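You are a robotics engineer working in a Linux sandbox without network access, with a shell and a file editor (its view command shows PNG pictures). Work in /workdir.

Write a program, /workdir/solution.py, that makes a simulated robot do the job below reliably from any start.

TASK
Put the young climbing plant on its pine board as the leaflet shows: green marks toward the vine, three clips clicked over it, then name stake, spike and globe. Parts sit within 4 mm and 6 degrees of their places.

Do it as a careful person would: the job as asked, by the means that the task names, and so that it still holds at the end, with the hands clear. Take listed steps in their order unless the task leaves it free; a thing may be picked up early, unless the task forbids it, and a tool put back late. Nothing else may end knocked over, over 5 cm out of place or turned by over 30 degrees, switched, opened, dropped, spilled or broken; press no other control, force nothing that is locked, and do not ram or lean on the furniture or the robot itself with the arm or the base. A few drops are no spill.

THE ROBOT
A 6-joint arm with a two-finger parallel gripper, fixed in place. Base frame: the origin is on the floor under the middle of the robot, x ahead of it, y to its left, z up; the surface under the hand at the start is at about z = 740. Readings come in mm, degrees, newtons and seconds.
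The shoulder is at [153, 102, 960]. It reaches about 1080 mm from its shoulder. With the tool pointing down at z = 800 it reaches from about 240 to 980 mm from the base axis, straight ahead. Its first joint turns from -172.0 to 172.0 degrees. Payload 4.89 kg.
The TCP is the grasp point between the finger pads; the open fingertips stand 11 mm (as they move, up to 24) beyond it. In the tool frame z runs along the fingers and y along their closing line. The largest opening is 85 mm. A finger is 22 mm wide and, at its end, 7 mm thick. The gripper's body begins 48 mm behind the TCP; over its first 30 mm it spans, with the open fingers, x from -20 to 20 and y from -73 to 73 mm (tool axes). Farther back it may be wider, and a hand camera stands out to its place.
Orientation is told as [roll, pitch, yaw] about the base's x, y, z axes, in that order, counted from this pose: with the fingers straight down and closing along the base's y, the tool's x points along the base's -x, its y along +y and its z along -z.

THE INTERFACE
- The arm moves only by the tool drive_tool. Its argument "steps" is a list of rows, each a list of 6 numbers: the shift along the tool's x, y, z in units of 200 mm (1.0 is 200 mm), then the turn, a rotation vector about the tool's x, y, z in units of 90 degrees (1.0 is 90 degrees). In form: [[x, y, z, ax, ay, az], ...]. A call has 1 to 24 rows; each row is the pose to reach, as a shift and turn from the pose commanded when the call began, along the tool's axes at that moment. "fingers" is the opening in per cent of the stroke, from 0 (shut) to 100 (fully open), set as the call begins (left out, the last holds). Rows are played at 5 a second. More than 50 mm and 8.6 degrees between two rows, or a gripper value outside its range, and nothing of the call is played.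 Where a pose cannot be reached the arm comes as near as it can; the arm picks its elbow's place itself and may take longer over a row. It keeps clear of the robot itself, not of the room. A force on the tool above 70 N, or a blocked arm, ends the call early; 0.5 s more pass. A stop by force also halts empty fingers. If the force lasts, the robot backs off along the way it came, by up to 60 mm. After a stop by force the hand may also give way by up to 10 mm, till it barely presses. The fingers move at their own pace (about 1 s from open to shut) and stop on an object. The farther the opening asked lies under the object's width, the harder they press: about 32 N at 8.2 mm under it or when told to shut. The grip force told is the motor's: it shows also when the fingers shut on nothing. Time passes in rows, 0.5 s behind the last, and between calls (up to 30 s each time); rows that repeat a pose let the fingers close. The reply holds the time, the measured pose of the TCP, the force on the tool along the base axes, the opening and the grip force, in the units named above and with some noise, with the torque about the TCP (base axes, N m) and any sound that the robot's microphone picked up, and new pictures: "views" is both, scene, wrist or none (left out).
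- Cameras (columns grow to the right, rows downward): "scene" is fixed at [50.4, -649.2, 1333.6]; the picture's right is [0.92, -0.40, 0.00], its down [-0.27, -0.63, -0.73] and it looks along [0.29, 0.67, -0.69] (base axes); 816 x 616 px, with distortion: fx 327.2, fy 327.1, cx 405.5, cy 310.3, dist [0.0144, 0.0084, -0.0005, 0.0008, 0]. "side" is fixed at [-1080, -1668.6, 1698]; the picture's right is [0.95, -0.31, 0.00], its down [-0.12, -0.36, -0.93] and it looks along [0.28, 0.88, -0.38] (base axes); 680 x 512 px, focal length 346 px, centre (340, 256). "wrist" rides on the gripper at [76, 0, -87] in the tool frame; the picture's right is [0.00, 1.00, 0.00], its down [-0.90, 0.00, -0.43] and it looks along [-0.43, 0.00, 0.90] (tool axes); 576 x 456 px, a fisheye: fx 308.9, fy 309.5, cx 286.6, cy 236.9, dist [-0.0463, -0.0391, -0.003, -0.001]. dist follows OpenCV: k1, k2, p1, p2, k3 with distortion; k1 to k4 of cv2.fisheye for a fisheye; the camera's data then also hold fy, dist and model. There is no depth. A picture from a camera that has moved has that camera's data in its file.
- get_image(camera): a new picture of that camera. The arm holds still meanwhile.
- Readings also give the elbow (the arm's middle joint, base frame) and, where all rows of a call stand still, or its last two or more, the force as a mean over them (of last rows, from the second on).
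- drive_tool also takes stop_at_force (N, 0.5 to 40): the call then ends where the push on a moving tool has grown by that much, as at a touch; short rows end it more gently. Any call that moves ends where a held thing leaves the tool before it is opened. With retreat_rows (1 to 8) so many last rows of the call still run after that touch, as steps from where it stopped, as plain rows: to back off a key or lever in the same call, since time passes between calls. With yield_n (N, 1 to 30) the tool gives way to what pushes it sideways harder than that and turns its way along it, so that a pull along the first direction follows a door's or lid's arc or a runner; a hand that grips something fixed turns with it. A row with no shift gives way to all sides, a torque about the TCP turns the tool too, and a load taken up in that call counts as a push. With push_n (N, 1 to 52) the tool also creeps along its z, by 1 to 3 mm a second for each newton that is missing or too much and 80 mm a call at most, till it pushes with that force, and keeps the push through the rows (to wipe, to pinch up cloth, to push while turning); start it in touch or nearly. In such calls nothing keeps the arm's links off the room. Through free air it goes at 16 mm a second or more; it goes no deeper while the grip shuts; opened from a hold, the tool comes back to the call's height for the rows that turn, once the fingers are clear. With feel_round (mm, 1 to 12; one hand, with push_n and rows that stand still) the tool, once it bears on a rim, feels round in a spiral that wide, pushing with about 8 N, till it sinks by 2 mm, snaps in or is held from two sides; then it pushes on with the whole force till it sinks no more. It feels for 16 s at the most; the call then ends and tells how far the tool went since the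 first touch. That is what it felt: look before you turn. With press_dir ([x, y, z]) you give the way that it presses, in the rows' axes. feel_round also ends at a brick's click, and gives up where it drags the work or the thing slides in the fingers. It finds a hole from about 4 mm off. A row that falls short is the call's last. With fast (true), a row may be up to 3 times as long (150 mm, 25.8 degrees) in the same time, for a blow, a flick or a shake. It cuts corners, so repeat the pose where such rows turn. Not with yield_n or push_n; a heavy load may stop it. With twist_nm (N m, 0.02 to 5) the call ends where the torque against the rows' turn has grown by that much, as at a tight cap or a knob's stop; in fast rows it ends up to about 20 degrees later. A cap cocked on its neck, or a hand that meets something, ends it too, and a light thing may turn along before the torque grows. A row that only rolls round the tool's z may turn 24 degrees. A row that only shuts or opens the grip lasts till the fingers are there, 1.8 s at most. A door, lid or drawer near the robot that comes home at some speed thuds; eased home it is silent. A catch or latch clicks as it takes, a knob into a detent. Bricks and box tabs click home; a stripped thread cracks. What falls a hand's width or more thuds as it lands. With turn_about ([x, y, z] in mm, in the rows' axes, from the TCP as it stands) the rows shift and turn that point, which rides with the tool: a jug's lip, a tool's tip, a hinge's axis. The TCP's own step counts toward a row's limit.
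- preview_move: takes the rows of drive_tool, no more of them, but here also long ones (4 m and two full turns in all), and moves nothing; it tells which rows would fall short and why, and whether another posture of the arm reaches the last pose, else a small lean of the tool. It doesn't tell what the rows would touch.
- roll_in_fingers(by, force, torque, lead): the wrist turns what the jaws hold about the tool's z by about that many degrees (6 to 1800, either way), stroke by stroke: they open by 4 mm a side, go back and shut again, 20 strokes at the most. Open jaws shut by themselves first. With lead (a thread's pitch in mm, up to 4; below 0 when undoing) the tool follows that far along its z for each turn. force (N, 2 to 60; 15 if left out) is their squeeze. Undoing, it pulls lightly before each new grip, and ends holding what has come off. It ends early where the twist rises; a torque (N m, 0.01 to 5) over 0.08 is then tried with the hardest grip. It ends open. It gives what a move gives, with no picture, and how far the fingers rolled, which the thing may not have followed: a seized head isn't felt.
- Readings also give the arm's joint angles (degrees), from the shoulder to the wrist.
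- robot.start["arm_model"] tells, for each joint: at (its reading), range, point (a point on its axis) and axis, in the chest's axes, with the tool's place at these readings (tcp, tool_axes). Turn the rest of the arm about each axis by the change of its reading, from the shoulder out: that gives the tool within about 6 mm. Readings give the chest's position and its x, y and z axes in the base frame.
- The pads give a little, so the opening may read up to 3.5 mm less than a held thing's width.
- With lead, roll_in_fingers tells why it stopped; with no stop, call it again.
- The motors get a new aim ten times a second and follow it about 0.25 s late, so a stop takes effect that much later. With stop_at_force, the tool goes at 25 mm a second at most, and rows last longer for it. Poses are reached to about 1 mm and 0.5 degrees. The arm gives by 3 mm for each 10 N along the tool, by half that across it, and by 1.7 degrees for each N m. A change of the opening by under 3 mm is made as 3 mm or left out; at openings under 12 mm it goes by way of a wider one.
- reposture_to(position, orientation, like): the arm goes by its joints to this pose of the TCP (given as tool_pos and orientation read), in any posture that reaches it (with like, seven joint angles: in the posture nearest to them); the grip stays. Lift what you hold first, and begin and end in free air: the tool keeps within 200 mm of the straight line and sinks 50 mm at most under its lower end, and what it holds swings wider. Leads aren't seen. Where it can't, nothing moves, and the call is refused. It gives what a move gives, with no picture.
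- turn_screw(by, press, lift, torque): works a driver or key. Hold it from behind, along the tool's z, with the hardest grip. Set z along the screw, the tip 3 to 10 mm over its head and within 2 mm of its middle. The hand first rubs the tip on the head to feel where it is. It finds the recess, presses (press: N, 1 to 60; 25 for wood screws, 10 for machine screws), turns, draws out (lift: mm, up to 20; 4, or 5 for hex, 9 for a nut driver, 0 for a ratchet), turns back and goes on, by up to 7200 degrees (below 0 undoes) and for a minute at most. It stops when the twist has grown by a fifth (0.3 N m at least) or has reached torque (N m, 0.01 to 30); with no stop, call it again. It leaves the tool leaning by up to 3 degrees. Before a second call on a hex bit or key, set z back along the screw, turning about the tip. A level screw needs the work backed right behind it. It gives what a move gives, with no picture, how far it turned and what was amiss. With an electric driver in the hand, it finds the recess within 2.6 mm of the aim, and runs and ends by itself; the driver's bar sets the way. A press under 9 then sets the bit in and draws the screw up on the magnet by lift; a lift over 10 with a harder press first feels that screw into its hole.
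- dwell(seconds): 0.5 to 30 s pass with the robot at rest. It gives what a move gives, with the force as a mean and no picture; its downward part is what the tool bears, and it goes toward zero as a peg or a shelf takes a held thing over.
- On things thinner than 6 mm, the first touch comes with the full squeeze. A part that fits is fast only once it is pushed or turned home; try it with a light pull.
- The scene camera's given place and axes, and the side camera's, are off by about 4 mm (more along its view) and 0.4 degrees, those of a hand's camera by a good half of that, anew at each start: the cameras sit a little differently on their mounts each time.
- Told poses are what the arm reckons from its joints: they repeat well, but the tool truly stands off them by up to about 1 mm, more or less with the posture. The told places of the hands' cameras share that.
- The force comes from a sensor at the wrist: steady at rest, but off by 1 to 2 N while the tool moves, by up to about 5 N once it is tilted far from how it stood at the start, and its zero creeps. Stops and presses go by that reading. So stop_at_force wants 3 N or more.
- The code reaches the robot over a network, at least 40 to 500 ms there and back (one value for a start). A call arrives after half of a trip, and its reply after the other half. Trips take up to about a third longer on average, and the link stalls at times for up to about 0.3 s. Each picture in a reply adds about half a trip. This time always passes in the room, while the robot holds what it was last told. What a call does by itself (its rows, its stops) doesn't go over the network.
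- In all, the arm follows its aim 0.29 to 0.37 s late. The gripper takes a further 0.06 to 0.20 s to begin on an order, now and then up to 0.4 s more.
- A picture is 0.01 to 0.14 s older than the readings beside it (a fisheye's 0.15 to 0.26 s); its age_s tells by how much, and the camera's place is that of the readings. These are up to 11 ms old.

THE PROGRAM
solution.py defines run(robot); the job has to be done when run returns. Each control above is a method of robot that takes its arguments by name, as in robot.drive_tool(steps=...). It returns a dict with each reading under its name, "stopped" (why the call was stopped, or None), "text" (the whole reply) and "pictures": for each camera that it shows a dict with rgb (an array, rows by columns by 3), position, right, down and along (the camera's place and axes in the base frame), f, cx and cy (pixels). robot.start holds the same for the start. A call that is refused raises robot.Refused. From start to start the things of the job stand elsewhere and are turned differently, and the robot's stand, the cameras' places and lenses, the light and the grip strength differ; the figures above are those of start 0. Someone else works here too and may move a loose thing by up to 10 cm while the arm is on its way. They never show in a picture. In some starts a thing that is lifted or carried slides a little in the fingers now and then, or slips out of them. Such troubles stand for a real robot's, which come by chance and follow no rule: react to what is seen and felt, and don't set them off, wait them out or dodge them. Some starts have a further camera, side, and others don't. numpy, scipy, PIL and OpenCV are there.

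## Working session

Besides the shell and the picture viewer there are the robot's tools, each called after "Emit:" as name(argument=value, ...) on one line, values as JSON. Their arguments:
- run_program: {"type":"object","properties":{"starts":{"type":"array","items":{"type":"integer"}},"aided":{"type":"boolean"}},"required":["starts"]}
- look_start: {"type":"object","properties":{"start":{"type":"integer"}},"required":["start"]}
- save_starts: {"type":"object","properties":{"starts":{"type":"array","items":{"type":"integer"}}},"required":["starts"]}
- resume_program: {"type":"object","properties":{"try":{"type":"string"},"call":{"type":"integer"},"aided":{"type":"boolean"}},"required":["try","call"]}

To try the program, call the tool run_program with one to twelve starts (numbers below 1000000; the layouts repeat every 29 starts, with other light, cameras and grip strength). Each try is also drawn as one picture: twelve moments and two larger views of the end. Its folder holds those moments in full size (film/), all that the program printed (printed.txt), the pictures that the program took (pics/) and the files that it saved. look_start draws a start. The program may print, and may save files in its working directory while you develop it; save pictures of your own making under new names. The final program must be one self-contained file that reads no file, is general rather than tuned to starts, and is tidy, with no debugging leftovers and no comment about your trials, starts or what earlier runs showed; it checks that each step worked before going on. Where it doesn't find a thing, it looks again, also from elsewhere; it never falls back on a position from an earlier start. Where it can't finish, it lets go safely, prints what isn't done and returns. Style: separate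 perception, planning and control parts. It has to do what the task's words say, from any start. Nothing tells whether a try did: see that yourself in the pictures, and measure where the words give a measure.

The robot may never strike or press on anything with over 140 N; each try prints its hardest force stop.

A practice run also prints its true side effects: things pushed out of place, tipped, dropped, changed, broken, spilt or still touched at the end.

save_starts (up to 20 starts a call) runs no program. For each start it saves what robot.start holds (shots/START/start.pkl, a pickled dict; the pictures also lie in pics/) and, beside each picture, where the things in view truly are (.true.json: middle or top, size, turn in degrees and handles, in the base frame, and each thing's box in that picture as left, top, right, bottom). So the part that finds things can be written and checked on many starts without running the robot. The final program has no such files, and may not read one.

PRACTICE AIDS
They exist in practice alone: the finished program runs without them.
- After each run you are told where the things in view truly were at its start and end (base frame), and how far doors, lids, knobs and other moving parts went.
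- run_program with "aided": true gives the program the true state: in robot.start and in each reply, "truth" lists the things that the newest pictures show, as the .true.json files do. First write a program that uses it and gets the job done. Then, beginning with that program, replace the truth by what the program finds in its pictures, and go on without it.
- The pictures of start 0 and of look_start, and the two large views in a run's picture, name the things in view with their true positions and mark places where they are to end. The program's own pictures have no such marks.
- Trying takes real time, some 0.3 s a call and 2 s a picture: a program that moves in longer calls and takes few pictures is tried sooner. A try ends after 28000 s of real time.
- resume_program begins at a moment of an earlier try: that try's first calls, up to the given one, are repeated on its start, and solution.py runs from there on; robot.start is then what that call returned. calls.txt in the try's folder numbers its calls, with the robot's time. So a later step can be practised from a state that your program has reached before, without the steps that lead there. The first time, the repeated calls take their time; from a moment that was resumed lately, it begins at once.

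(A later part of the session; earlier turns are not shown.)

```bash
cd /workdir; cat src/50* src/60*
```

```text
# ======================================================================================
# Planning: grasps, ways into the pot, and viewpoints
# ======================================================================================

CAMERA_PLACE, CAMERA_AIM = np.array([76.0, 0.0, -87.0]), unit([-0.43, 0.0, 0.903])


class Grasp:
    """The tool's pose in a part's frame, the openings that go with it, and where the approach begins."""

    def __init__(self, point, over, axes, width, spread, shut=0.0, approach=None, give=2.5):
        self.pose = Pose(point, axes).backed(Hand.tip_at(width) - over)
        self.width, self.spread, self.shut, self.give = width, spread, shut, give
        self.standoff = self.pose.backed(62) if approach is None else self.pose.shifted(approach)


def stake_grasp(yaw, lean):
    """The stake by the edges of its plate."""
    width = 46 * math.cos(math.radians(yaw))
    return Grasp((0, 0, 77), 7, tool_axes(yaw, lean), width, 59, width - 6)


def tab_grasp(lean, roll=0.0):
    """The clip by its tab, the pads as deep as the bench and the clip's shoulders allow."""
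    sine, cosine = math.sin(math.radians(abs(lean))), math.cos(math.radians(lean))
    height = max(-5.7 + 11 * sine, -3.0)
    if lean > 0:
        back = min(11 * cosine, (7 - height) * cosine / sine)
    else:
        back = 11 * cosine + 12.7 * sine / cosine
    return Grasp((-7.8 - back, 0, height), 0, tool_axes(0, lean, roll), 12.0, 26)


def span_grasp(one, other, lean, roll):
    """The clip between two opposite points of its outline."""
    one, other = np.append(one, 0.0), np.append(other, 0.0)
    yaw, width = bearing(other - one) - 90, flat(other - one)
    ahead = np.sign(lean) * (11 * math.cos(math.radians(lean)) - 3) * heading(yaw)
    height = max(-5.0 + 11 * math.sin(math.radians(abs(lean))), -2.5)
    return Grasp((one + other) / 2 + ahead + height * Z, 0, tool_axes(yaw, lean, roll), width, width + 12, 25, give=width - 29)


GRASPS = {
    "board": [Grasp((depth, 0, level), over, tool_axes(0, 45), 29.9, 50, approach=approach)
              for depth, level, over in ((0, 170, 9.5), (0, 185, 9.5), (-2.5, 175, 0)) for approach in (None, (-55, 0, 0))],
    "plant": [Grasp((22, 0, 66.5), 5.2, tool_axes(0, lean), 6.0, 24, approach=approach)
              for approach in ((-60, 0, 40), (-38, 0, 30)) for lean in (45, 38, 30)],
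    "clip": [tab_grasp(lean) for lean in (45, 38, 52, 30)],
    "stake": [stake_grasp(yaw, lean) for yaw in (0, 10, -10) for lean in (55, 45, 65)],
    "spike": [Grasp((0, 0, 72), over, tool_axes(0, lean), 29.4, 48, 24) for over in (7, 4) for lean in (45, 35)],
    "globe": [Grasp((0, 0, 72), 10, tool_axes(0, lean), 47.6, 66, 43) for lean in (62, 70, 52)],
}
# Grasps that only serve to move a part to a place where it can be taken properly, the surest first.
CLIP_DIAGONALS = [((x, -side * y), (21, side * 16.6)) for x, y in ((-2.5, 16.6), (-21, 6)) for side in (1, -1)]
SHIFTING_GRASPS = {
    "clip": ([span_grasp((5, -16.6), (5, 16.6), lean, roll) for lean in (0, 20, -20, 40, -40, 52, -52) for roll in (0, 180)]
             + [tab_grasp(lean, roll) for lean in (0, 20, -20, 35, 50) for roll in (0, 180)]
             + [span_grasp(*ends, lean, roll) for lean in (0, 20, -20, 40, -40, 52, -52) for ends in CLIP_DIAGONALS for roll in (0, 180)]),
    "spike": [Grasp((0, 0, 67), 7, tool_axes(0, lean, roll), 29.4, 48, 24) for lean in (45, 70, 20, 95, 0, 120) for roll in (0, 180)],
    "globe": [Grasp((0, 0, 72), 10, tool_axes(0, lean, roll), 47.6, 66, 43) for lean in (62, 35, 85, 10, 110, 135) for roll in (0, 180)],
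}
# How else a part may be taken to stand: round ones turned at will, the stake tipped within the play of its holder.
STANCES = {name: [Pose(R=rot_z(spin)) for spin in range(0, 360, 15)] for name in ROUND}
STANCES["stake"] = [Pose((0, 0, 12), rot_x(bank)) @ Pose((0, 0, -12)) for bank in (0, -6, 6)]


def at(x, y, z, pitch=0.0):
    return Pose((x, y, z), rot_y(pitch))


def slanted(x, y, yaw):
    """A clip's pose beside its seat, from where the tip of its left arm is on the board."""
    return Pose((x - CLIP_HOME, y, 0), rot_z(yaw)) @ Pose((-21, 13.3, 0))


class Entry:
    """A part's way to its seat, as poses in the seat's frame, and the hand's way out."""

    def __init__(self, outside, inside, release, retreat=None, push=4.5):
        self.outside, self.inside, self.release, self.retreat, self.push = outside, inside, release, retreat, push

    def way_out(self, tool, seat):
        return tool.backed(62) if self.retreat is None else tool.shifted(seat.R @ self.retreat)


ENTRIES = {
    "board": Entry([at(0, 0, 125), at(0, 0, 88)], [at(0, 0, 70), at(0, 0, -4)], 50),
    "plant": Entry([at(-50, 0, 85), at(-2, 0, 58)], [at(-1, 0, 15), at(0, 0, -3)], 20),
    "clip": Entry([slanted(-48, -13.3, 0), slanted(-20, -13.3, 0)],
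                  [slanted(*step) for step in ((-12, -15.5, 12), (-3.2, -15.5, 12), (-3.2, -11.5, 12), (-3.2, -11.5, 6),
                                               (-3.2, -11.8, 0), (0, -13.3, 0), (6.7, -13.3, 0), (10, -13.3, 0))],
                  26, (-45, 0, 0)),
    "stake": Entry([at(-35, 0, 62), at(0, 0, 59), at(0, 0, 40)], [at(0, 0, 26), at(-1.6, 0, 12, -1.6), at(-1.6, 0, -4, -2.0)], 53),
    "spike": Entry([at(-35, 0, 82), at(0, 0, 79), at(0, 0, 60)], [at(0, 0, 40), at(0, 0, 13)], 38),
    "globe": Entry([at(-45, 0, 73), at(-25, 0, 46, -12), at(0, 0, 43, -12)], [at(1, 0, 30, -10), at(0, 0, 24), at(0, 0, -4)], 56),
}
STOWING = Entry([at(-30, 0, 65), at(0, 0, 42)], [at(0, 0, 20), at(0, 0, -8)], 58)
HOLDER_SEATS = {"spike": Pose((40, -190, 4)), "globe": Pose((40, -291, 4))}


class Pinch:
    """The tool's pose, in a clip's frame, in which the fingers span the clip's tab and the board's back."""

    def __init__(self, offset, axes, width, standoff):
        self.pose, self.width = Pose(np.add(offset, (-21, 0, 0)), tool_axes(*axes)), width
        self.spread, self.standoff = width + 10, self.pose.backed(standoff)


PINCHES = {"clip 1": Pinch((30.2, 7.2, 6.3), (-124, 56.5, -33.5), 52.2, 80),
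           "clip 2": Pinch((29.3, 7.8, 0.8), (-116, 91, 22), 53.4, 55),
           "clip 3": Pinch((30.2, 2.9, 3.2), (-127.5, 73, -26), 53.8, 80)}


def pinch_pose(name, poses):
    """The tool's pose for squeezing a clip that sits loosely in its notch."""
    seat = seat_of(name, poses)
    tab = seat.local(poses[name]((-21, 0, 0))) + (21, 0, 0)
    return seat @ Pose(np.clip(tab, (-4, -1, -2), (0, 1, 1))) @ PINCHES[name].pose


def finished(pot):
    """The poses of all parts once the job is done."""
    poses = {"pot": pot}
    for name in PARTS[1:]:
        poses[name] = seat_of(name, poses)
    return poses


def entry_room(planner, name, seat, grasp):
    """The arm's room while it seats a part; the hand's place among the potted parts is known to be free."""
    entry = ENTRIES[kind_of(name)]
    tools = [seat @ pose @ grasp.pose for pose in entry.outside + entry.inside[-1:]]
    tools.append(entry.way_out(tools[-1], seat))
    return min(planner.room(tool, entry.release, PARTS, plenty=25) for tool in tools)


def assembly_room(planner, pot):
    """The arm's least room over the whole job for a pose of the pot."""
    poses = finished(pot)
    built = planner.supposing(**{name: BLOBS[name].placed(poses[name]) for name in PARTS[:3]})
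    least = math.inf
    for name in PARTS[1:]:
        least = min(least, entry_room(built, name, poses[name], GRASPS[kind_of(name)][0]))
        if name in PINCHES:
            pinch = PINCHES[name]
            least = min([least] + [built.room(poses[name] @ pose, pinch.spread, PARTS, plenty=25)
                                   for pose in (pinch.pose, pinch.standoff)])
        if least < 0:
            break
    return least


def best_pot_yaw(planner, pot):
    """The heading of the pot that lies deepest within those at which the whole job can be reached, and its merit."""
    yaws = bearing(pot.p) + np.arange(56, 132, 3.0)
    rooms = np.clip([assembly_room(planner, Pose.upright(*pot.p, yaw)) for yaw in yaws], -10, 25)
    merit = np.convolve(np.pad(rooms, 3, constant_values=-10), np.array([1, 2, 3, 4, 3, 2, 1]) / 16, "valid")
    best = np.argmax(merit - np.abs(wrap(yaws - pot.yaw)) / 50)
    return float(yaws[best]), float(min(merit[best], rooms[best]))


def best_pot_pose(planner, pot):
    """A pose of the pot at which the whole job can be reached, shifted from the present one only where need be."""
    others = planner.supposing(BLOBS["pot"], pot=None)
    inward = heading(bearing(pot.p)) * np.sign(730 - flat(pot.p))
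    best = (-math.inf, pot)
    for shift in [0 * Z] + [reach * rot_z(swing) @ inward for reach in (35, 70, 105) for swing in (0, 45, -45)]:
        way = [BLOBS["pot"].placed(pot.shifted(share * shift)).points for share in (0.5, 1)]
        on_mat = np.all(np.abs(planner.mat.local(pot.p + shift)[:2]) < np.subtract(MAT_HALF, 55))
        if not shift.any() or on_mat and min(thing.distance(np.vstack(way)).min() for thing in others.things.values()) > 6:
            yaw, merit = best_pot_yaw(planner, pot.shifted(shift))
            best = max(best, (merit, Pose.upright(*pot.p + shift, yaw)), key=lambda option: option[0])
            if merit > 5:
                break
    return best[1]


RIM_SPREAD = 28.0
ROOMY = 6.0
LIFTS = (30.0, 45.0, 60.0, 75.0)


def rim_stroke(planner, pot, goal):
    """Tool poses that move the pot by its rim, as far toward a goal as one stroke can."""
    shift, turn = pot.gap_to(goal)
    count = max(2, math.ceil(turn / 4), math.ceil(shift / 6))
    stations = [pot.toward(goal, k / count) for k in range(count + 1)]
    best = ((1, 0), None)
    for side, first in itertools.product((90, -90), range(0, 360, 15)):
        grasp = Pose(R=rot_z(first)) @ Pose((75, 0, 136), tool_axes(side))
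        stroke, least, roll = [], math.inf, None
        for k in range(count + 1):
            tool = stations[k] @ grasp
            q = planner.kin.joints(tool)
            if q is None or roll is not None and abs(q[5] - roll) > 30:
                break
            if k % 3 == 0 or k == count:
                room = min(planner.room(pose, RIM_SPREAD, ["pot"]) for pose in (tool, tool.backed(55)))
                if room < 20:
                    break
                least = min(least, room)
            stroke, roll = stroke + [tool], q[5]
        best = max(best, ((len(stroke), least), stroke), key=lambda option: option[0])
    return best[1]


def upward_of(name, part):
    """The way in which a part comes out of what it stands in."""
    return part.R[:, 2] if name in ("stake", "plant") and part.tilt < 30 else Z


def pick_room(planner, name, part, grasp, ignore=()):
    """The room while the hand closes in on a part and lifts it; the fingertips may come close to the bench."""
    tool, others = part @ grasp.pose, planner.supposing(**{name: None})
    if tool.R[2, 2] > 0.1 or any(others.room(tool, opening, ignore, plenty=1) < 0.2 for opening in (grasp.width, grasp.spread)):
        return -math.inf
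    way = [part @ grasp.standoff, tool, tool.shifted(LIFTS[0] * upward_of(name, part))]
    camera = tool(Hand.at(grasp.spread).camera.corners)[:, 2].min() - MAT_TOP
    return min(camera, others.room_along(way, grasp.spread, ["floor", *ignore], enough=1.0))


def lift_of(planner, tool, upward, opening):
    """The pose over a grasp in which the loaded hand has most room."""
    poses = [tool.shifted(height * upward) for height in LIFTS]
    rooms = [planner.room(pose, opening, plenty=45) for pose in poses]
    return poses[int(np.argmax([room if min(rooms[:k + 1]) > min(rooms[0], 3) - 1 else -1e9 for k, room in enumerate(rooms)]))]


def pick_options(planner, name, part, grasps, ignore=()):
    """Ways to take a part, best first: its stance, the grasp, and the room that they leave."""
    options = []
    for rank, grasp in enumerate(grasps):
        if sum(room > 8 for *_, room in options) >= 4:
            break
        for stance in STANCES.get(name, [Pose()]):
            room = pick_room(planner, name, part @ stance, grasp, ignore)
            if room > 2.0:
                q = planner.kin.joints(part @ stance @ grasp.standoff)
                ease = min(np.minimum(q - planner.kin.LOW, planner.kin.HIGH - q).min(), 30)
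                merit = min(room, 12) + ease / 15 - abs(q[5]) / 120 - 6 * rank / max(len(grasps), 10) - 0.4 * stance.tilt
                options.append((merit, stance, grasp, room))
    return [option[1:] for option in sorted(options, key=lambda option: -option[0])]


def best_room(options):
    return options[0][2] if options else -math.inf


def shifting_options(planner, name, part, ignore=()):
    return pick_options(planner, name, part, SHIFTING_GRASPS.get(kind_of(name), []), ignore)


def part_to_shift(planner, name, loose, room):
    """Which of the loose parts to move so that one of them can be taken with more than the present room, if any."""
    own = best_room(shifting_options(planner, name, loose[name]))
    if own >= ROOMY:
        return name
    grasps = GRASPS[kind_of(name)] + SHIFTING_GRASPS.get(kind_of(name), [])
    others = sorted((other for other in loose if other != name), key=lambda other: flat(loose[other].p - loose[name].p))
    for other in [other for other in others if kind_of(other) in SHIFTING_GRASPS][:3]:
        freed = best_room(pick_options(planner.supposing(**{other: None}), name, loose[name], grasps))
        if min(freed, best_room(shifting_options(planner, other, loose[other]))) > max(room, own) + 2:
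            return other
    return name if own > room + 1 else None


def once_planted(planner, pot):
    """A planner for the time when board and plant stand in the pot."""
    poses = finished(pot)
    return planner.supposing(**{name: BLOBS[name].placed(poses[name]) for name in ("board", "plant")})


def free_spots(planner, pot, name, hold):
    """Poses on the mat where a held part can be laid down and later taken properly, or else at least more easily."""
    kind, now, later = kind_of(name), planner.supposing(), once_planted(planner, pot)
    rest, needed = RESTS[kind][-1][0], SHAPES[kind].reach + 15
    spots = planner.mat(box_points((-125, -385, 0), (125, 385, 0), 32.0))
    clear = np.min([thing.distance(spots + 7 * Z) for world in (now, later) for thing in world.things.values()], axis=0)
    order = np.argsort(np.abs(np.hypot(*spots.T[:2]) - 600) / 8 - np.minimum(clear, needed + 45))
    for grasp, wanted in ((GRASPS[kind][0], 14), (GRASPS[kind][0], 8), (SHIFTING_GRASPS[kind][0], 8)):
        for index in order[clear[order] > needed]:
            for turn in (0, 30, -30, 60, -60, 90, -90, 135, -135, 180):
                spot = Pose.upright(*spots[index], bearing(spots[index]) + turn) @ rest
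                tool = spot @ hold.inverse()
                if (all(now.room(pose, 56, ["floor"], plenty=wanted) >= wanted for pose in (tool, tool.shifted(50 * Z)))
                        and pick_room(later, name, spot, grasp) > wanted):
                    yield spot
                    break


def holder_seats(planner, name, hold):
    """Poses in which a held spike or globe can be stood in its holder."""
    seat = planner.mat @ HOLDER_SEATS[name]
    for turn in (0, 20, -20, 45, -45, 70, -70, 110, -110, 180):
        spun = Pose.upright(*seat.p, bearing(seat.p) + turn)
        tools = [spun @ pose @ hold.inverse() for pose in STOWING.outside + [Pose()]]
        if planner.room_along(tools + [tools[-1].backed(62)], STOWING.release, enough=6) > 6:
            yield spun


def viewpoints(planner, target, distance, yaw, lean, opening):
    """Free tool poses from which the camera faces a point, the nearest to the wished one first."""
    changes = itertools.product((1.0, 1.2, 1.45, 1.8), (0, 20, -20, 45, -45), (0, 12, 24, 36, 50, -15))
    for scale, swing, tilt in sorted(changes, key=lambda c: 70 * (c[0] - 1) + 0.5 * abs(c[1]) + abs(c[2])):
        axes = tool_axes(yaw + swing, lean + tilt)
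        pose = Pose(target - axes @ (scale * distance * CAMERA_AIM + CAMERA_PLACE), axes)
        if planner.room(pose, opening, plenty=21) > 20:
            yield pose


# ======================================================================================
# Control: moving the arm and the fingers
# ======================================================================================

class Trouble(Exception):
    """A step did not work out."""


class Dropped(Trouble):
    """What the fingers held has left them."""


class Moved(Trouble):
    """The pot is no longer where it was."""


class Arm:
    """Drives the robot by poses in the base frame and keeps its latest readings."""

    def __init__(self, robot):
        self.robot = robot
        self.reply = robot.start
        self.aim = self.pose
        self.trail = []
        self.sounds = []
        self.empty_under = None

    @property
    def pose(self):
        turn = Rotation.from_euler("xyz", self.reply["orientation"], degrees=True).as_matrix()
        return Pose(self.reply["tool_pos"], turn @ TOOL_DOWN)

    @property
    def opening(self):
        return float(self.reply["grip_width"])

    def _note(self, reply):
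        self.reply = {**self.reply, **reply}
        self.sounds += [line[6:].strip() for line in reply["text"].splitlines() if line.startswith("heard:")]

    def _check_grip(self):
        if self.empty_under is not None and self.opening < self.empty_under:
            self.empty_under = None
            raise Dropped("it slipped out of the fingers")

    def picture(self):
        self._note(self.robot.get_image(camera="wrist"))
        self._check_grip()
        return self.reply["pictures"]["wrist"]

    def play(self, poses, **options):
        """Plays poses as rows. False where the call was stopped or fell short."""
        poses = [row for a, b in zip([self.aim] + poses, poses) for row in a.steps_to(b, 49)]
        for first in range(0, len(poses), 24):
            part = [self.aim] + poses[first:first + 24]
            rows = [np.r_[self.aim.local(pose.p) / 200, vec_of(self.aim.R.T @ pose.R) / 90].tolist() for pose in part[1:]]
            self._note(self.robot.drive_tool(steps=rows, **options))
            gaps = np.array([self.pose.gap_to(pose) for pose in part])
            arrived = not self.reply["stopped"] and np.all(gaps[-1] < (8, 4))
            self.aim = part[-1] if arrived else self.pose
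            self.trail += part[:np.argmin(gaps @ (1, 3))]
            self._check_grip()
            if not arrived:
                return False
        return True

    def line(self, goal, step=20.0, **options):
        """A straight move in rows of at most `step`."""
        return self.play(self.aim.steps_to(goal, step) + [goal], **options)

    def settle(self, goal, step=15.0):
        """A straight move through free air that ends with the readings on the goal."""
        for _ in range(3):
            if not self.line(goal, step):
                raise Trouble("the arm was held up")
            self.aim = self.pose
            shift, turn = self.aim.gap_to(goal)
            if shift < 0.35 and turn < 0.2:
                break

    def retrace(self, is_clear):
        """Goes back the way it came, up to the first pose that is clear."""
        way = [self.aim]
        while self.trail and len(way) < 40 and not is_clear(way[-1]):
            way.append(self.trail.pop())
        rest = list(self.trail)
        self.play([row for a, b in zip(way, way[1:]) for row in a.steps_to(b, 12)])
        self.trail = rest

    def grip(self, opening):
        self.play([self.aim] * 4, fingers=float(np.clip(opening / 0.85, 0, 100)))
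        return self.opening

    def watch_grip(self, asked):
        """From now on, fingers that close much further, or as far as was asked of them, have lost their load."""
        self.empty_under = max(self.opening - 3, asked + 0.8)

    def release(self, opening):
        self.empty_under = None
        self.grip(opening)
```

```bash
cd /workdir; cat src/70* src/90*
```

```text
# ======================================================================================
# Control: looking, picking and placing
# ======================================================================================

# Views for a close look: distance, heading and lean. The heading counts from a part's own where it has a front.
CLOSE_VIEWS = {"pot": [(220, 30, 0), (200, -50, 20)], "board": [(260, 0, 0)], "plant": [(250, 35, 25)],
               "clip": [(190, 0, -10)], "stake": [(190, -40, 20), (190, 40, 20)],
               "spike": [(210, 40, 10)], "globe": [(220, 40, 10)]}
# Views for a second look at a part in the pot; the heading counts from the pot's.
SIDE_VIEWS = [(215, 45, 35), (215, -45, 35)]
NUDGES = [(0, 0), (1, 0), (-1, 0), (0, 1.2), (0, -1.2), (2, 0), (-2, 0)]


class Handler:
    """Moves the hand about, keeps the scene up to date from its camera, and picks and places parts."""

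    def __init__(self, robot):
        self.arm = Arm(robot)
        self.planner = Planner(Kinematics(robot.start))
        self.scene = Scene()
        self.lens = Lens(self.arm.pose.inverse() @ camera_pose(robot.start["pictures"]["wrist"]))

    @property
    def world(self):
        """The planner, up to date with the scene."""
        self.planner.learn(self.scene)
        return self.planner

    def travel(self, goal, opening=None):
        """Goes to a pose round the obstacles. False where there is no way."""
        narrowing = opening is not None and opening < self.arm.opening - 1
        if narrowing:
            self.arm.grip(opening)
        if self.world.floor > max(MAT_TOP, self.arm.aim.p[2] - 30):
            self.rise()
        rows = self.world.path(self.arm.aim, goal, max(self.arm.opening, opening or 0))
        if rows is None:
            return False
        options = {} if opening is None or narrowing else {"fingers": opening / 0.85}
        if not self.arm.play(rows + [goal], **options):
            raise Trouble("the arm was held up")
        return True

    def rise(self):
        """Takes the hand up above everything, as straight as the known obstacles allow."""
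        world, aim = self.world.supposing(self.world.load), self.arm.aim
        world.floor = MAT_TOP
        for reach, swing in ((np.clip(flat(aim.p), 400, 620), 0), (480, 0), (480, -25), (480, 25)):
            yaw = bearing(aim.p) + swing
            goal = Pose(reach * heading(yaw) + 1260 * Z, tool_axes(yaw))
            rows = world.room(goal, self.arm.opening) > 20 and world.path(aim, goal, self.arm.opening)
            if rows and self.arm.play(rows + [goal]):
                return
        raise Trouble("found no way up")

    def back_out(self):
        """Goes back the way it came till the hand has room."""
        world = self.world.supposing(self.world.load)
        world.floor = MAT_TOP
        self.arm.retrace(lambda pose: world.room(pose, self.arm.opening, plenty=13) > 12)

    def look(self, target=None):
        """A picture from here, in which the held part is refitted and the other parts are checked."""
        view = View(self.arm.picture(), self.lens, self.arm.pose, self.arm.opening)
        if self.scene.held:
            self.scene.weigh(view)
        if self.scene.mat is not None:
            self.scene.follow(view, target)
        return view

    def look_at(self, point, distance, yaw, lean, target=None):
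        """A picture of a point from the best free viewpoint near the wished one; None where there is none."""
        opening = None if self.scene.held else 85
        poses = viewpoints(self.world, point, distance, yaw, lean, opening or self.arm.opening)
        poses = (pose for pose in poses if target in (None, "pot") or self.scene.in_sight(target, pose(CAMERA_PLACE), point))
        for pose in itertools.islice(poses, 4):
            if self.travel(pose, opening):
                return self.look(target)
        return None

    def survey(self, swing=0.0):
        """Pictures of the whole mat from above."""
        mat = self.scene.mat
        sides = sorted((-300, -100, 100, 300), reverse=bool(mat.local(self.arm.aim.p)[1] > 0))
        views = [self.look_at(mat((130, side, 0)), 530, mat.yaw + swing, 0) for side in sides]
        return [view for view in views if view]

    def search(self, names):
        """Finds parts anywhere on the bench, looking again from other directions for those that stay hidden."""
        for swing in (0, -40, 40):
            views = self.survey(swing)
            names = [name for name in names if not (views and self.scene.find(name, views))]
            if not names:
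                return
        raise Trouble("could not find " + ", ".join(names))

    def seek(self, name, spot):
        """Finds a part that should be near a spot of the bench, or else anywhere."""
        views = []
        for swing in (0, 45):
            views += filter(None, [self.look_at(spot, 330, bearing(spot) + swing, 0)])
            if views and self.scene.find(name, views, spot):
                return
        self.search([name])

    def locate(self, name):
        """Close pictures that agree on where a part is; follows it where it has been moved."""
        scene, views = self.scene, []
        filled = name == "pot" and scene.potted
        wishes = SIDE_VIEWS if filled or name in scene.potted else CLOSE_VIEWS[kind_of(name)]
        for _ in range(len(wishes) + 4):
            if name not in scene.poses:
                self.search([name])
            pose = scene.poses[name]
            point = scene.landmark(name)
            front = pose.yaw if name in ("plant", "stake") and pose.tilt < 30 else bearing(point)
            distance, yaw, lean = wishes[len(views)]
            view = self.look_at(point, distance, (scene.poses["pot"].yaw if filled or name in scene.potted else front) + yaw, lean, name)
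            if view is None:
                wishes = wishes[:len(views)] + wishes[len(views) + 1:]
            elif scene.track(name, views + [view]):
                views.append(view)
            elif scene.find(name, [view], point):
                views = []
            else:
                views = []
                self.search([name])
            if len(views) == len(wishes):
                break
        if not views:
            raise Trouble(f"could not get a clear look at the {name}")
        return views

    def options(self, name, grasps):
        """Ways to take a part; one in the pot only as it was put in."""
        part = self.scene.poses[name]
        if name not in self.scene.potted:
            return pick_options(self.world, name, part, grasps)
        front = seat_of(name, self.scene.poses).R[:, 0]
        return [option for option in pick_options(self.world, name, part, grasps, PARTS) if (part @ option[0]).R[:, 0] @ front > 0.97]

    def pick(self, name, views, options):
        """Grasps and lifts a part. False, with the hand clear and empty, where it wasn't there as expected."""
        scene, arm = self.scene, self.arm
        for stance, grasp, _ in options[:4]:
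            planned = scene.poses[name]
            if self.travel(planned @ stance @ grasp.standoff, grasp.spread):
                break
        else:
            raise Trouble(f"found no way to the {name}")
        if not scene.track(name, views + [self.look(name)], 3.0) or planned.gap_to(scene.poses[name])[0] > 6:
            return False
        part, standoff = scene.poses[name] @ stance, arm.aim
        tool = part @ grasp.pose
        if self.world.supposing(**{name: None}).room(tool, grasp.spread, ["floor", *scene.potted, "pot"]) < 0:
            return False
        arm.settle(tool.toward(part @ grasp.standoff, 0.35))
        arm.line(tool, 5, stop_at_force=5)
        if arm.pose.gap_to(tool)[0] > 3 or not -grasp.give < arm.grip(grasp.shut) - grasp.width < 2.5:
            arm.grip(grasp.spread)
            arm.line(standoff, 12)
            return False
        arm.watch_grip(grasp.shut)
        scene.lifted(name, grasp.pose.inverse())
        if not arm.line(lift_of(self.world, arm.aim, upward_of(name, part), arm.opening), 10):
            raise Trouble(f"the {name} did not come up")
        self.look()
        return True

    def take(self, name):
        """Picks a part up in a grasp that can seat it, first shifting it or its neighbour where need be."""
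        for _ in range(7):
            views = self.locate(name)
            options = self.options(name, GRASPS[kind_of(name)])
            if best_room(options) < ROOMY and self.make_room(name, best_room(options), views):
                continue
            if not options:
                raise Trouble(f"the {name} cannot be grasped where it is")
            if self.pick(name, views, options):
                return
        raise Trouble(f"could not pick up the {name}")

    def make_room(self, name, room, views=None):
        """Tries to move a hemmed-in part, or else its neighbour, into the open. False where that would not help."""
        scene = self.scene
        other = name not in scene.potted and part_to_shift(self.world, name, scene.loose, room)
        if other:
            views = views if views and other == name else self.locate(other)
            options = shifting_options(self.world, other, scene.poses[other])
            upright = other in ROUND and scene.poses[other].tilt < 30
            if options and self.pick(other, views, options):
                self.stow() if upright else self.lay_down()
        return bool(other)

    def stow(self):
        """Stands the held part in its holder."""
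        scene, name = self.scene, self.scene.held
        for seat in holder_seats(self.world.supposing(), name, scene.hold):
            if self.travel(self.tool_for(seat @ STOWING.outside[0])):
                return self.insert(STOWING, lambda view: seat, (-8, 12), potted=False)
        raise Trouble(f"found no way to the holder of the {name}")

    def lay_down(self):
        """Lays the held part on a free spot of the mat."""
        scene, arm, name = self.scene, self.arm, self.scene.held
        for spot in itertools.islice(free_spots(self.world, scene.poses["pot"], name, scene.hold), 6):
            if self.travel(self.tool_for(spot.shifted(50 * Z))):
                self.look()
                if self.world.supposing().room(self.tool_for(spot), 56, ["floor"]) > 6:
                    arm.settle(self.tool_for(spot.shifted(12 * Z)))
                    arm.line(self.tool_for(spot), 4, stop_at_force=4)
                    arm.release(arm.opening + 14)
                    scene.released(spot)
                    arm.line(arm.aim.shifted(50 * Z), 12)
                    return
        raise Trouble(f"found no place to put down the {name}")

    def tool_for(self, part):
        """The tool pose that brings the held part to a pose."""
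        return part @ self.scene.hold.inverse()

    def insert(self, entry, sight, depths=(-3, 3.5), potted=True):
        """From the first pose of an entry, leads the held part to its seat and lets go of it there.

        `sight` gives the seat's pose from a fresh picture; `depths` are the heights over the seat that count as home.
        """
        scene, arm = self.scene, self.arm
        seat = sight(self.look())
        for pose in entry.outside[1:]:
            arm.settle(self.tool_for(seat @ pose))
        for nudge in NUDGES:
            seat = sight(self.look())
            hover = self.tool_for(seat @ entry.outside[-1]).shifted(seat.R @ (*nudge, 0))
            arm.settle(hover)
            passed = [hover]
            for pose in entry.inside:
                if not arm.line(self.tool_for(seat @ pose).shifted(seat.R @ (*nudge, 0)), 4, stop_at_force=entry.push):
                    break
                passed.append(arm.aim)
            part = arm.pose @ scene.hold
            if self.is_home(seat, part, depths, sight):
                arm.release(entry.release)
                scene.released(part, potted)
                arm.line(entry.way_out(arm.aim, seat), 12)
                return
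            for pose in passed[::-1]:
                arm.line(pose, 6)
        raise Trouble(f"the {scene.held} does not go in")

    def is_home(self, seat, part, depths, sight):
        if self.scene.held not in CLIPS:
            return depths[0] < seat.local(part.p)[2] < depths[1]
        seat = sight(self.look())
        x, y, z = seat.local((self.arm.pose @ self.scene.hold).p)
        return x > -4.5 and abs(y) < 2 and abs(z) < 3


# ======================================================================================
# The job
# ======================================================================================

class Job(Handler):
    """The steps of the leaflet, each checked before the next."""

    def __init__(self, robot):
        super().__init__(robot)
        self.done = []

    def find_bench(self):
        """Rises above everything and finds the mat and the parts."""
        arm, scene, views = self.arm, self.scene, []
        arm.line(Pose((*arm.aim.p[:2], max(1200, arm.aim.p[2])), arm.aim.R), 30, fingers=100)
        first = float(np.clip(bearing(arm.aim.p), -35, 55))
        for yaw in [first] + sorted((-40, 10, 60), key=lambda yaw: abs(yaw - first))[1:]:
            if self.travel(Pose(500 * heading(yaw) + 1260 * Z, tool_axes(yaw))):
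                views.append(self.look())
                mat, score = find_mat(views)
                if score > 0.7:
                    break
        if not views or score < 0.35:
            raise Trouble("could not find the mat")
        self.lens.cast = colour_cast(views, mat)
        scene.mat = mat
        views = self.survey()
        self.lens.centre_on_pads(views)
        scene.fit_mat(views, 12.0)
        self.lens.cast = colour_cast(views, scene.mat)
        missing = [name for name in PARTS if not scene.find(name, views)]
        if set(missing) & set(UNSEEN_FLOORS):
            self.search([name for name in missing if name in UNSEEN_FLOORS])
        self.locate("pot")

    def turn_pot(self):
        """Turns the pot by its rim till the arm can reach every step of the job."""
        arm, scene = self.arm, self.scene
        for _ in range(5):
            pot = scene.poses["pot"]
            goal = best_pot_pose(self.world, pot)
            shift, turn = pot.gap_to(goal)
            if shift < 8 and turn < 3.5:
                return
            stroke = rim_stroke(self.world, pot, goal)
            if stroke is None or not self.travel(stroke[0].backed(55), RIM_SPREAD):
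                raise Trouble("found no way to turn the pot")
            if scene.track("pot", [self.look("pot")]) and pot.gap_to(scene.poses["pot"])[0] < 4:
                arm.line(stroke[0], 6, stop_at_force=5)
                if 2 < arm.grip(0) < 9:
                    held = arm.pose.inverse() @ pot
                    arm.play(stroke[1:] + stroke[-1:])
                    scene.place("pot", arm.pose @ held)
                arm.grip(RIM_SPREAD)
                arm.line(arm.aim.backed(55), 15)
            self.locate("pot")
        raise Trouble("the pot would not turn")

    def clear_round_pot(self):
        """Moves those parts into the open that would be hard to take once board and plant stand in the pot."""
        poses = self.scene.poses
        for name in CLIPS + ROUND:
            for _ in range(3):
                if name not in poses or flat(poses[name].p - poses["pot"].p) > 260:
                    break
                room = best_room(pick_options(once_planted(self.world, poses["pot"]), name, poses[name], GRASPS[kind_of(name)]))
                if room >= ROOMY or not self.make_room(name, room):
                    break

    def sight_seat(self, name, view):
        """The seat of a part, from a fresh fit of what it goes into."""
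        scene, parent = self.scene, parent_of(name)
        seen = scene.track("pot", [view], 3.0)
        if parent != "pot":
            seen = scene.track(parent, [view], 4.0)
        if not seen:
            raise Moved(f"the {parent} is not where it was")
        return seat_of(name, scene.poses)

    def seat(self, name):
        """Takes a part, puts it in its place and looks whether it sits there; a crooked one is set a second time."""
        scene, entry = self.scene, ENTRIES[kind_of(name)]
        for again in (False, True):
            if name in scene.potted and self.sits(name):
                return
            if scene.held != name:
                self.take(name)
            if not self.travel(self.tool_for(seat_of(name, scene.poses) @ entry.outside[0])):
                raise Trouble(f"found no way to bring the {name} to the pot")
            self.insert(entry, functools.partial(self.sight_seat, name), (-3, 17) if name == "spike" else (-3, 3.5))
        if not self.sits(name):
            print(f"The {name} may sit crooked.")

    def sits(self, name):
        """Whether a part that has been let go in the pot is within its tolerance, by one view or, in doubt, by more."""
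        scene, views = self.scene, []
        for wish in [None] + SIDE_VIEWS:
            view = self.look(name) if wish is None else self.look_at(scene.landmark(name), wish[0], scene.poses["pot"].yaw + wish[1], wish[2], name)
            if view is None:
                continue
            scene.track("pot", [view], 3.0)
            if parent_of(name) != "pot":
                scene.track(parent_of(name), [view], 4.0)
            if scene.track(name, views + [view]):
                views.append(view)
                shift, turn = misfit(name, scene.poses)
                if name in CLIPS + ROUND or shift < 3.8 and turn < (3.5 if len(views) == 1 else 5.0):
                    return True
        if not views:
            scene.forget(name)
            raise Trouble(f"the {name} is not in its place")
        return False

    def easiest_clip(self, name):
        """Gives the name of the next clip to the loose one that is easiest to take."""
        def ease(other):
            rooms = [[room for _, _, room in self.options(other, grasps)] for grasps in (GRASPS["clip"], SHIFTING_GRASPS["clip"][:6])]
            return 2 * min(max(rooms[0], default=0), 10) + min(max(rooms[1], default=0), 10)

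        loose = [other for other in CLIPS if other in self.scene.poses and other not in self.scene.potted]
        if name in loose:
            self.scene.swap(name, max(loose, key=ease))

    def click(self, name):
        """Squeezes a seated clip and the board together till the clip snaps home."""
        arm, scene, pinch = self.arm, self.scene, PINCHES[name]
        for _ in range(3):
            if not self.travel(seat_of(name, scene.poses) @ pinch.standoff, pinch.spread):
                raise Trouble(f"found no way to squeeze {name}")
            standoff, view = arm.aim, self.look()
            self.sight_seat(name, view)
            scene.track(name, [view], 3.0)
            tool = pinch_pose(name, scene.poses)
            arm.settle(tool.backed(30))
            arm.line(tool, 5, stop_at_force=5)
            heard = len(arm.sounds)
            for squeeze in (3.5, 7, 10.5, 14) if arm.pose.gap_to(tool)[0] < 3 else ():
                arm.grip(pinch.width - squeeze)
                if any("snap" in sound for sound in arm.sounds[heard:]):
                    break
            arm.grip(pinch.spread)
            arm.line(standoff, 12)
            if any("snap" in sound for sound in arm.sounds[heard:]):
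                scene.place(name, seat_of(name, scene.poses))
                return
        raise Trouble(f"{name} did not click")

    def fit_clip(self, name):
        if name not in self.scene.potted:
            if self.scene.held != name:
                self.easiest_clip(name)
            self.seat(name)
        self.click(name)

    def attempt(self, label, step, *names):
        """Runs a step; after trouble, gets clear and runs it again."""
        for remaining in (3, 2, 1, 0):
            try:
                step(*names)
                self.done.append(label)
                return
            except Trouble as trouble:
                print(f"{label}: {trouble}")
                if not remaining:
                    raise
                self.recover(trouble)

    def recover(self, trouble):
        """Gets clear after trouble and brings the scene up to date."""
        arm, scene = self.arm, self.scene
        if isinstance(trouble, Dropped):
            name, last = scene.held, arm.pose @ scene.hold
            scene.released(None)
            arm.grip(ENTRIES[kind_of(name)].release)
            self.back_out()
            self.seek(name, np.append(last(SHAPES[kind_of(name)].centre)[:2], MAT_TOP))
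        elif "pot" in scene.poses:
            self.back_out()
            self.locate("pot")

    def work(self):
        self.attempt("look", self.find_bench)
        self.attempt("pot", self.turn_pot)
        self.attempt("clearing", self.clear_round_pot)
        for name in PARTS[1:]:
            self.attempt(name, self.fit_clip if name in CLIPS else self.seat, name)


def run(robot):
    job = Job(robot)
    try:
        job.work()
    except Trouble:
        print("Not done:", ", ".join(name for name in PARTS[1:] if name not in job.done))
    job.back_out()
    job.rise()
```

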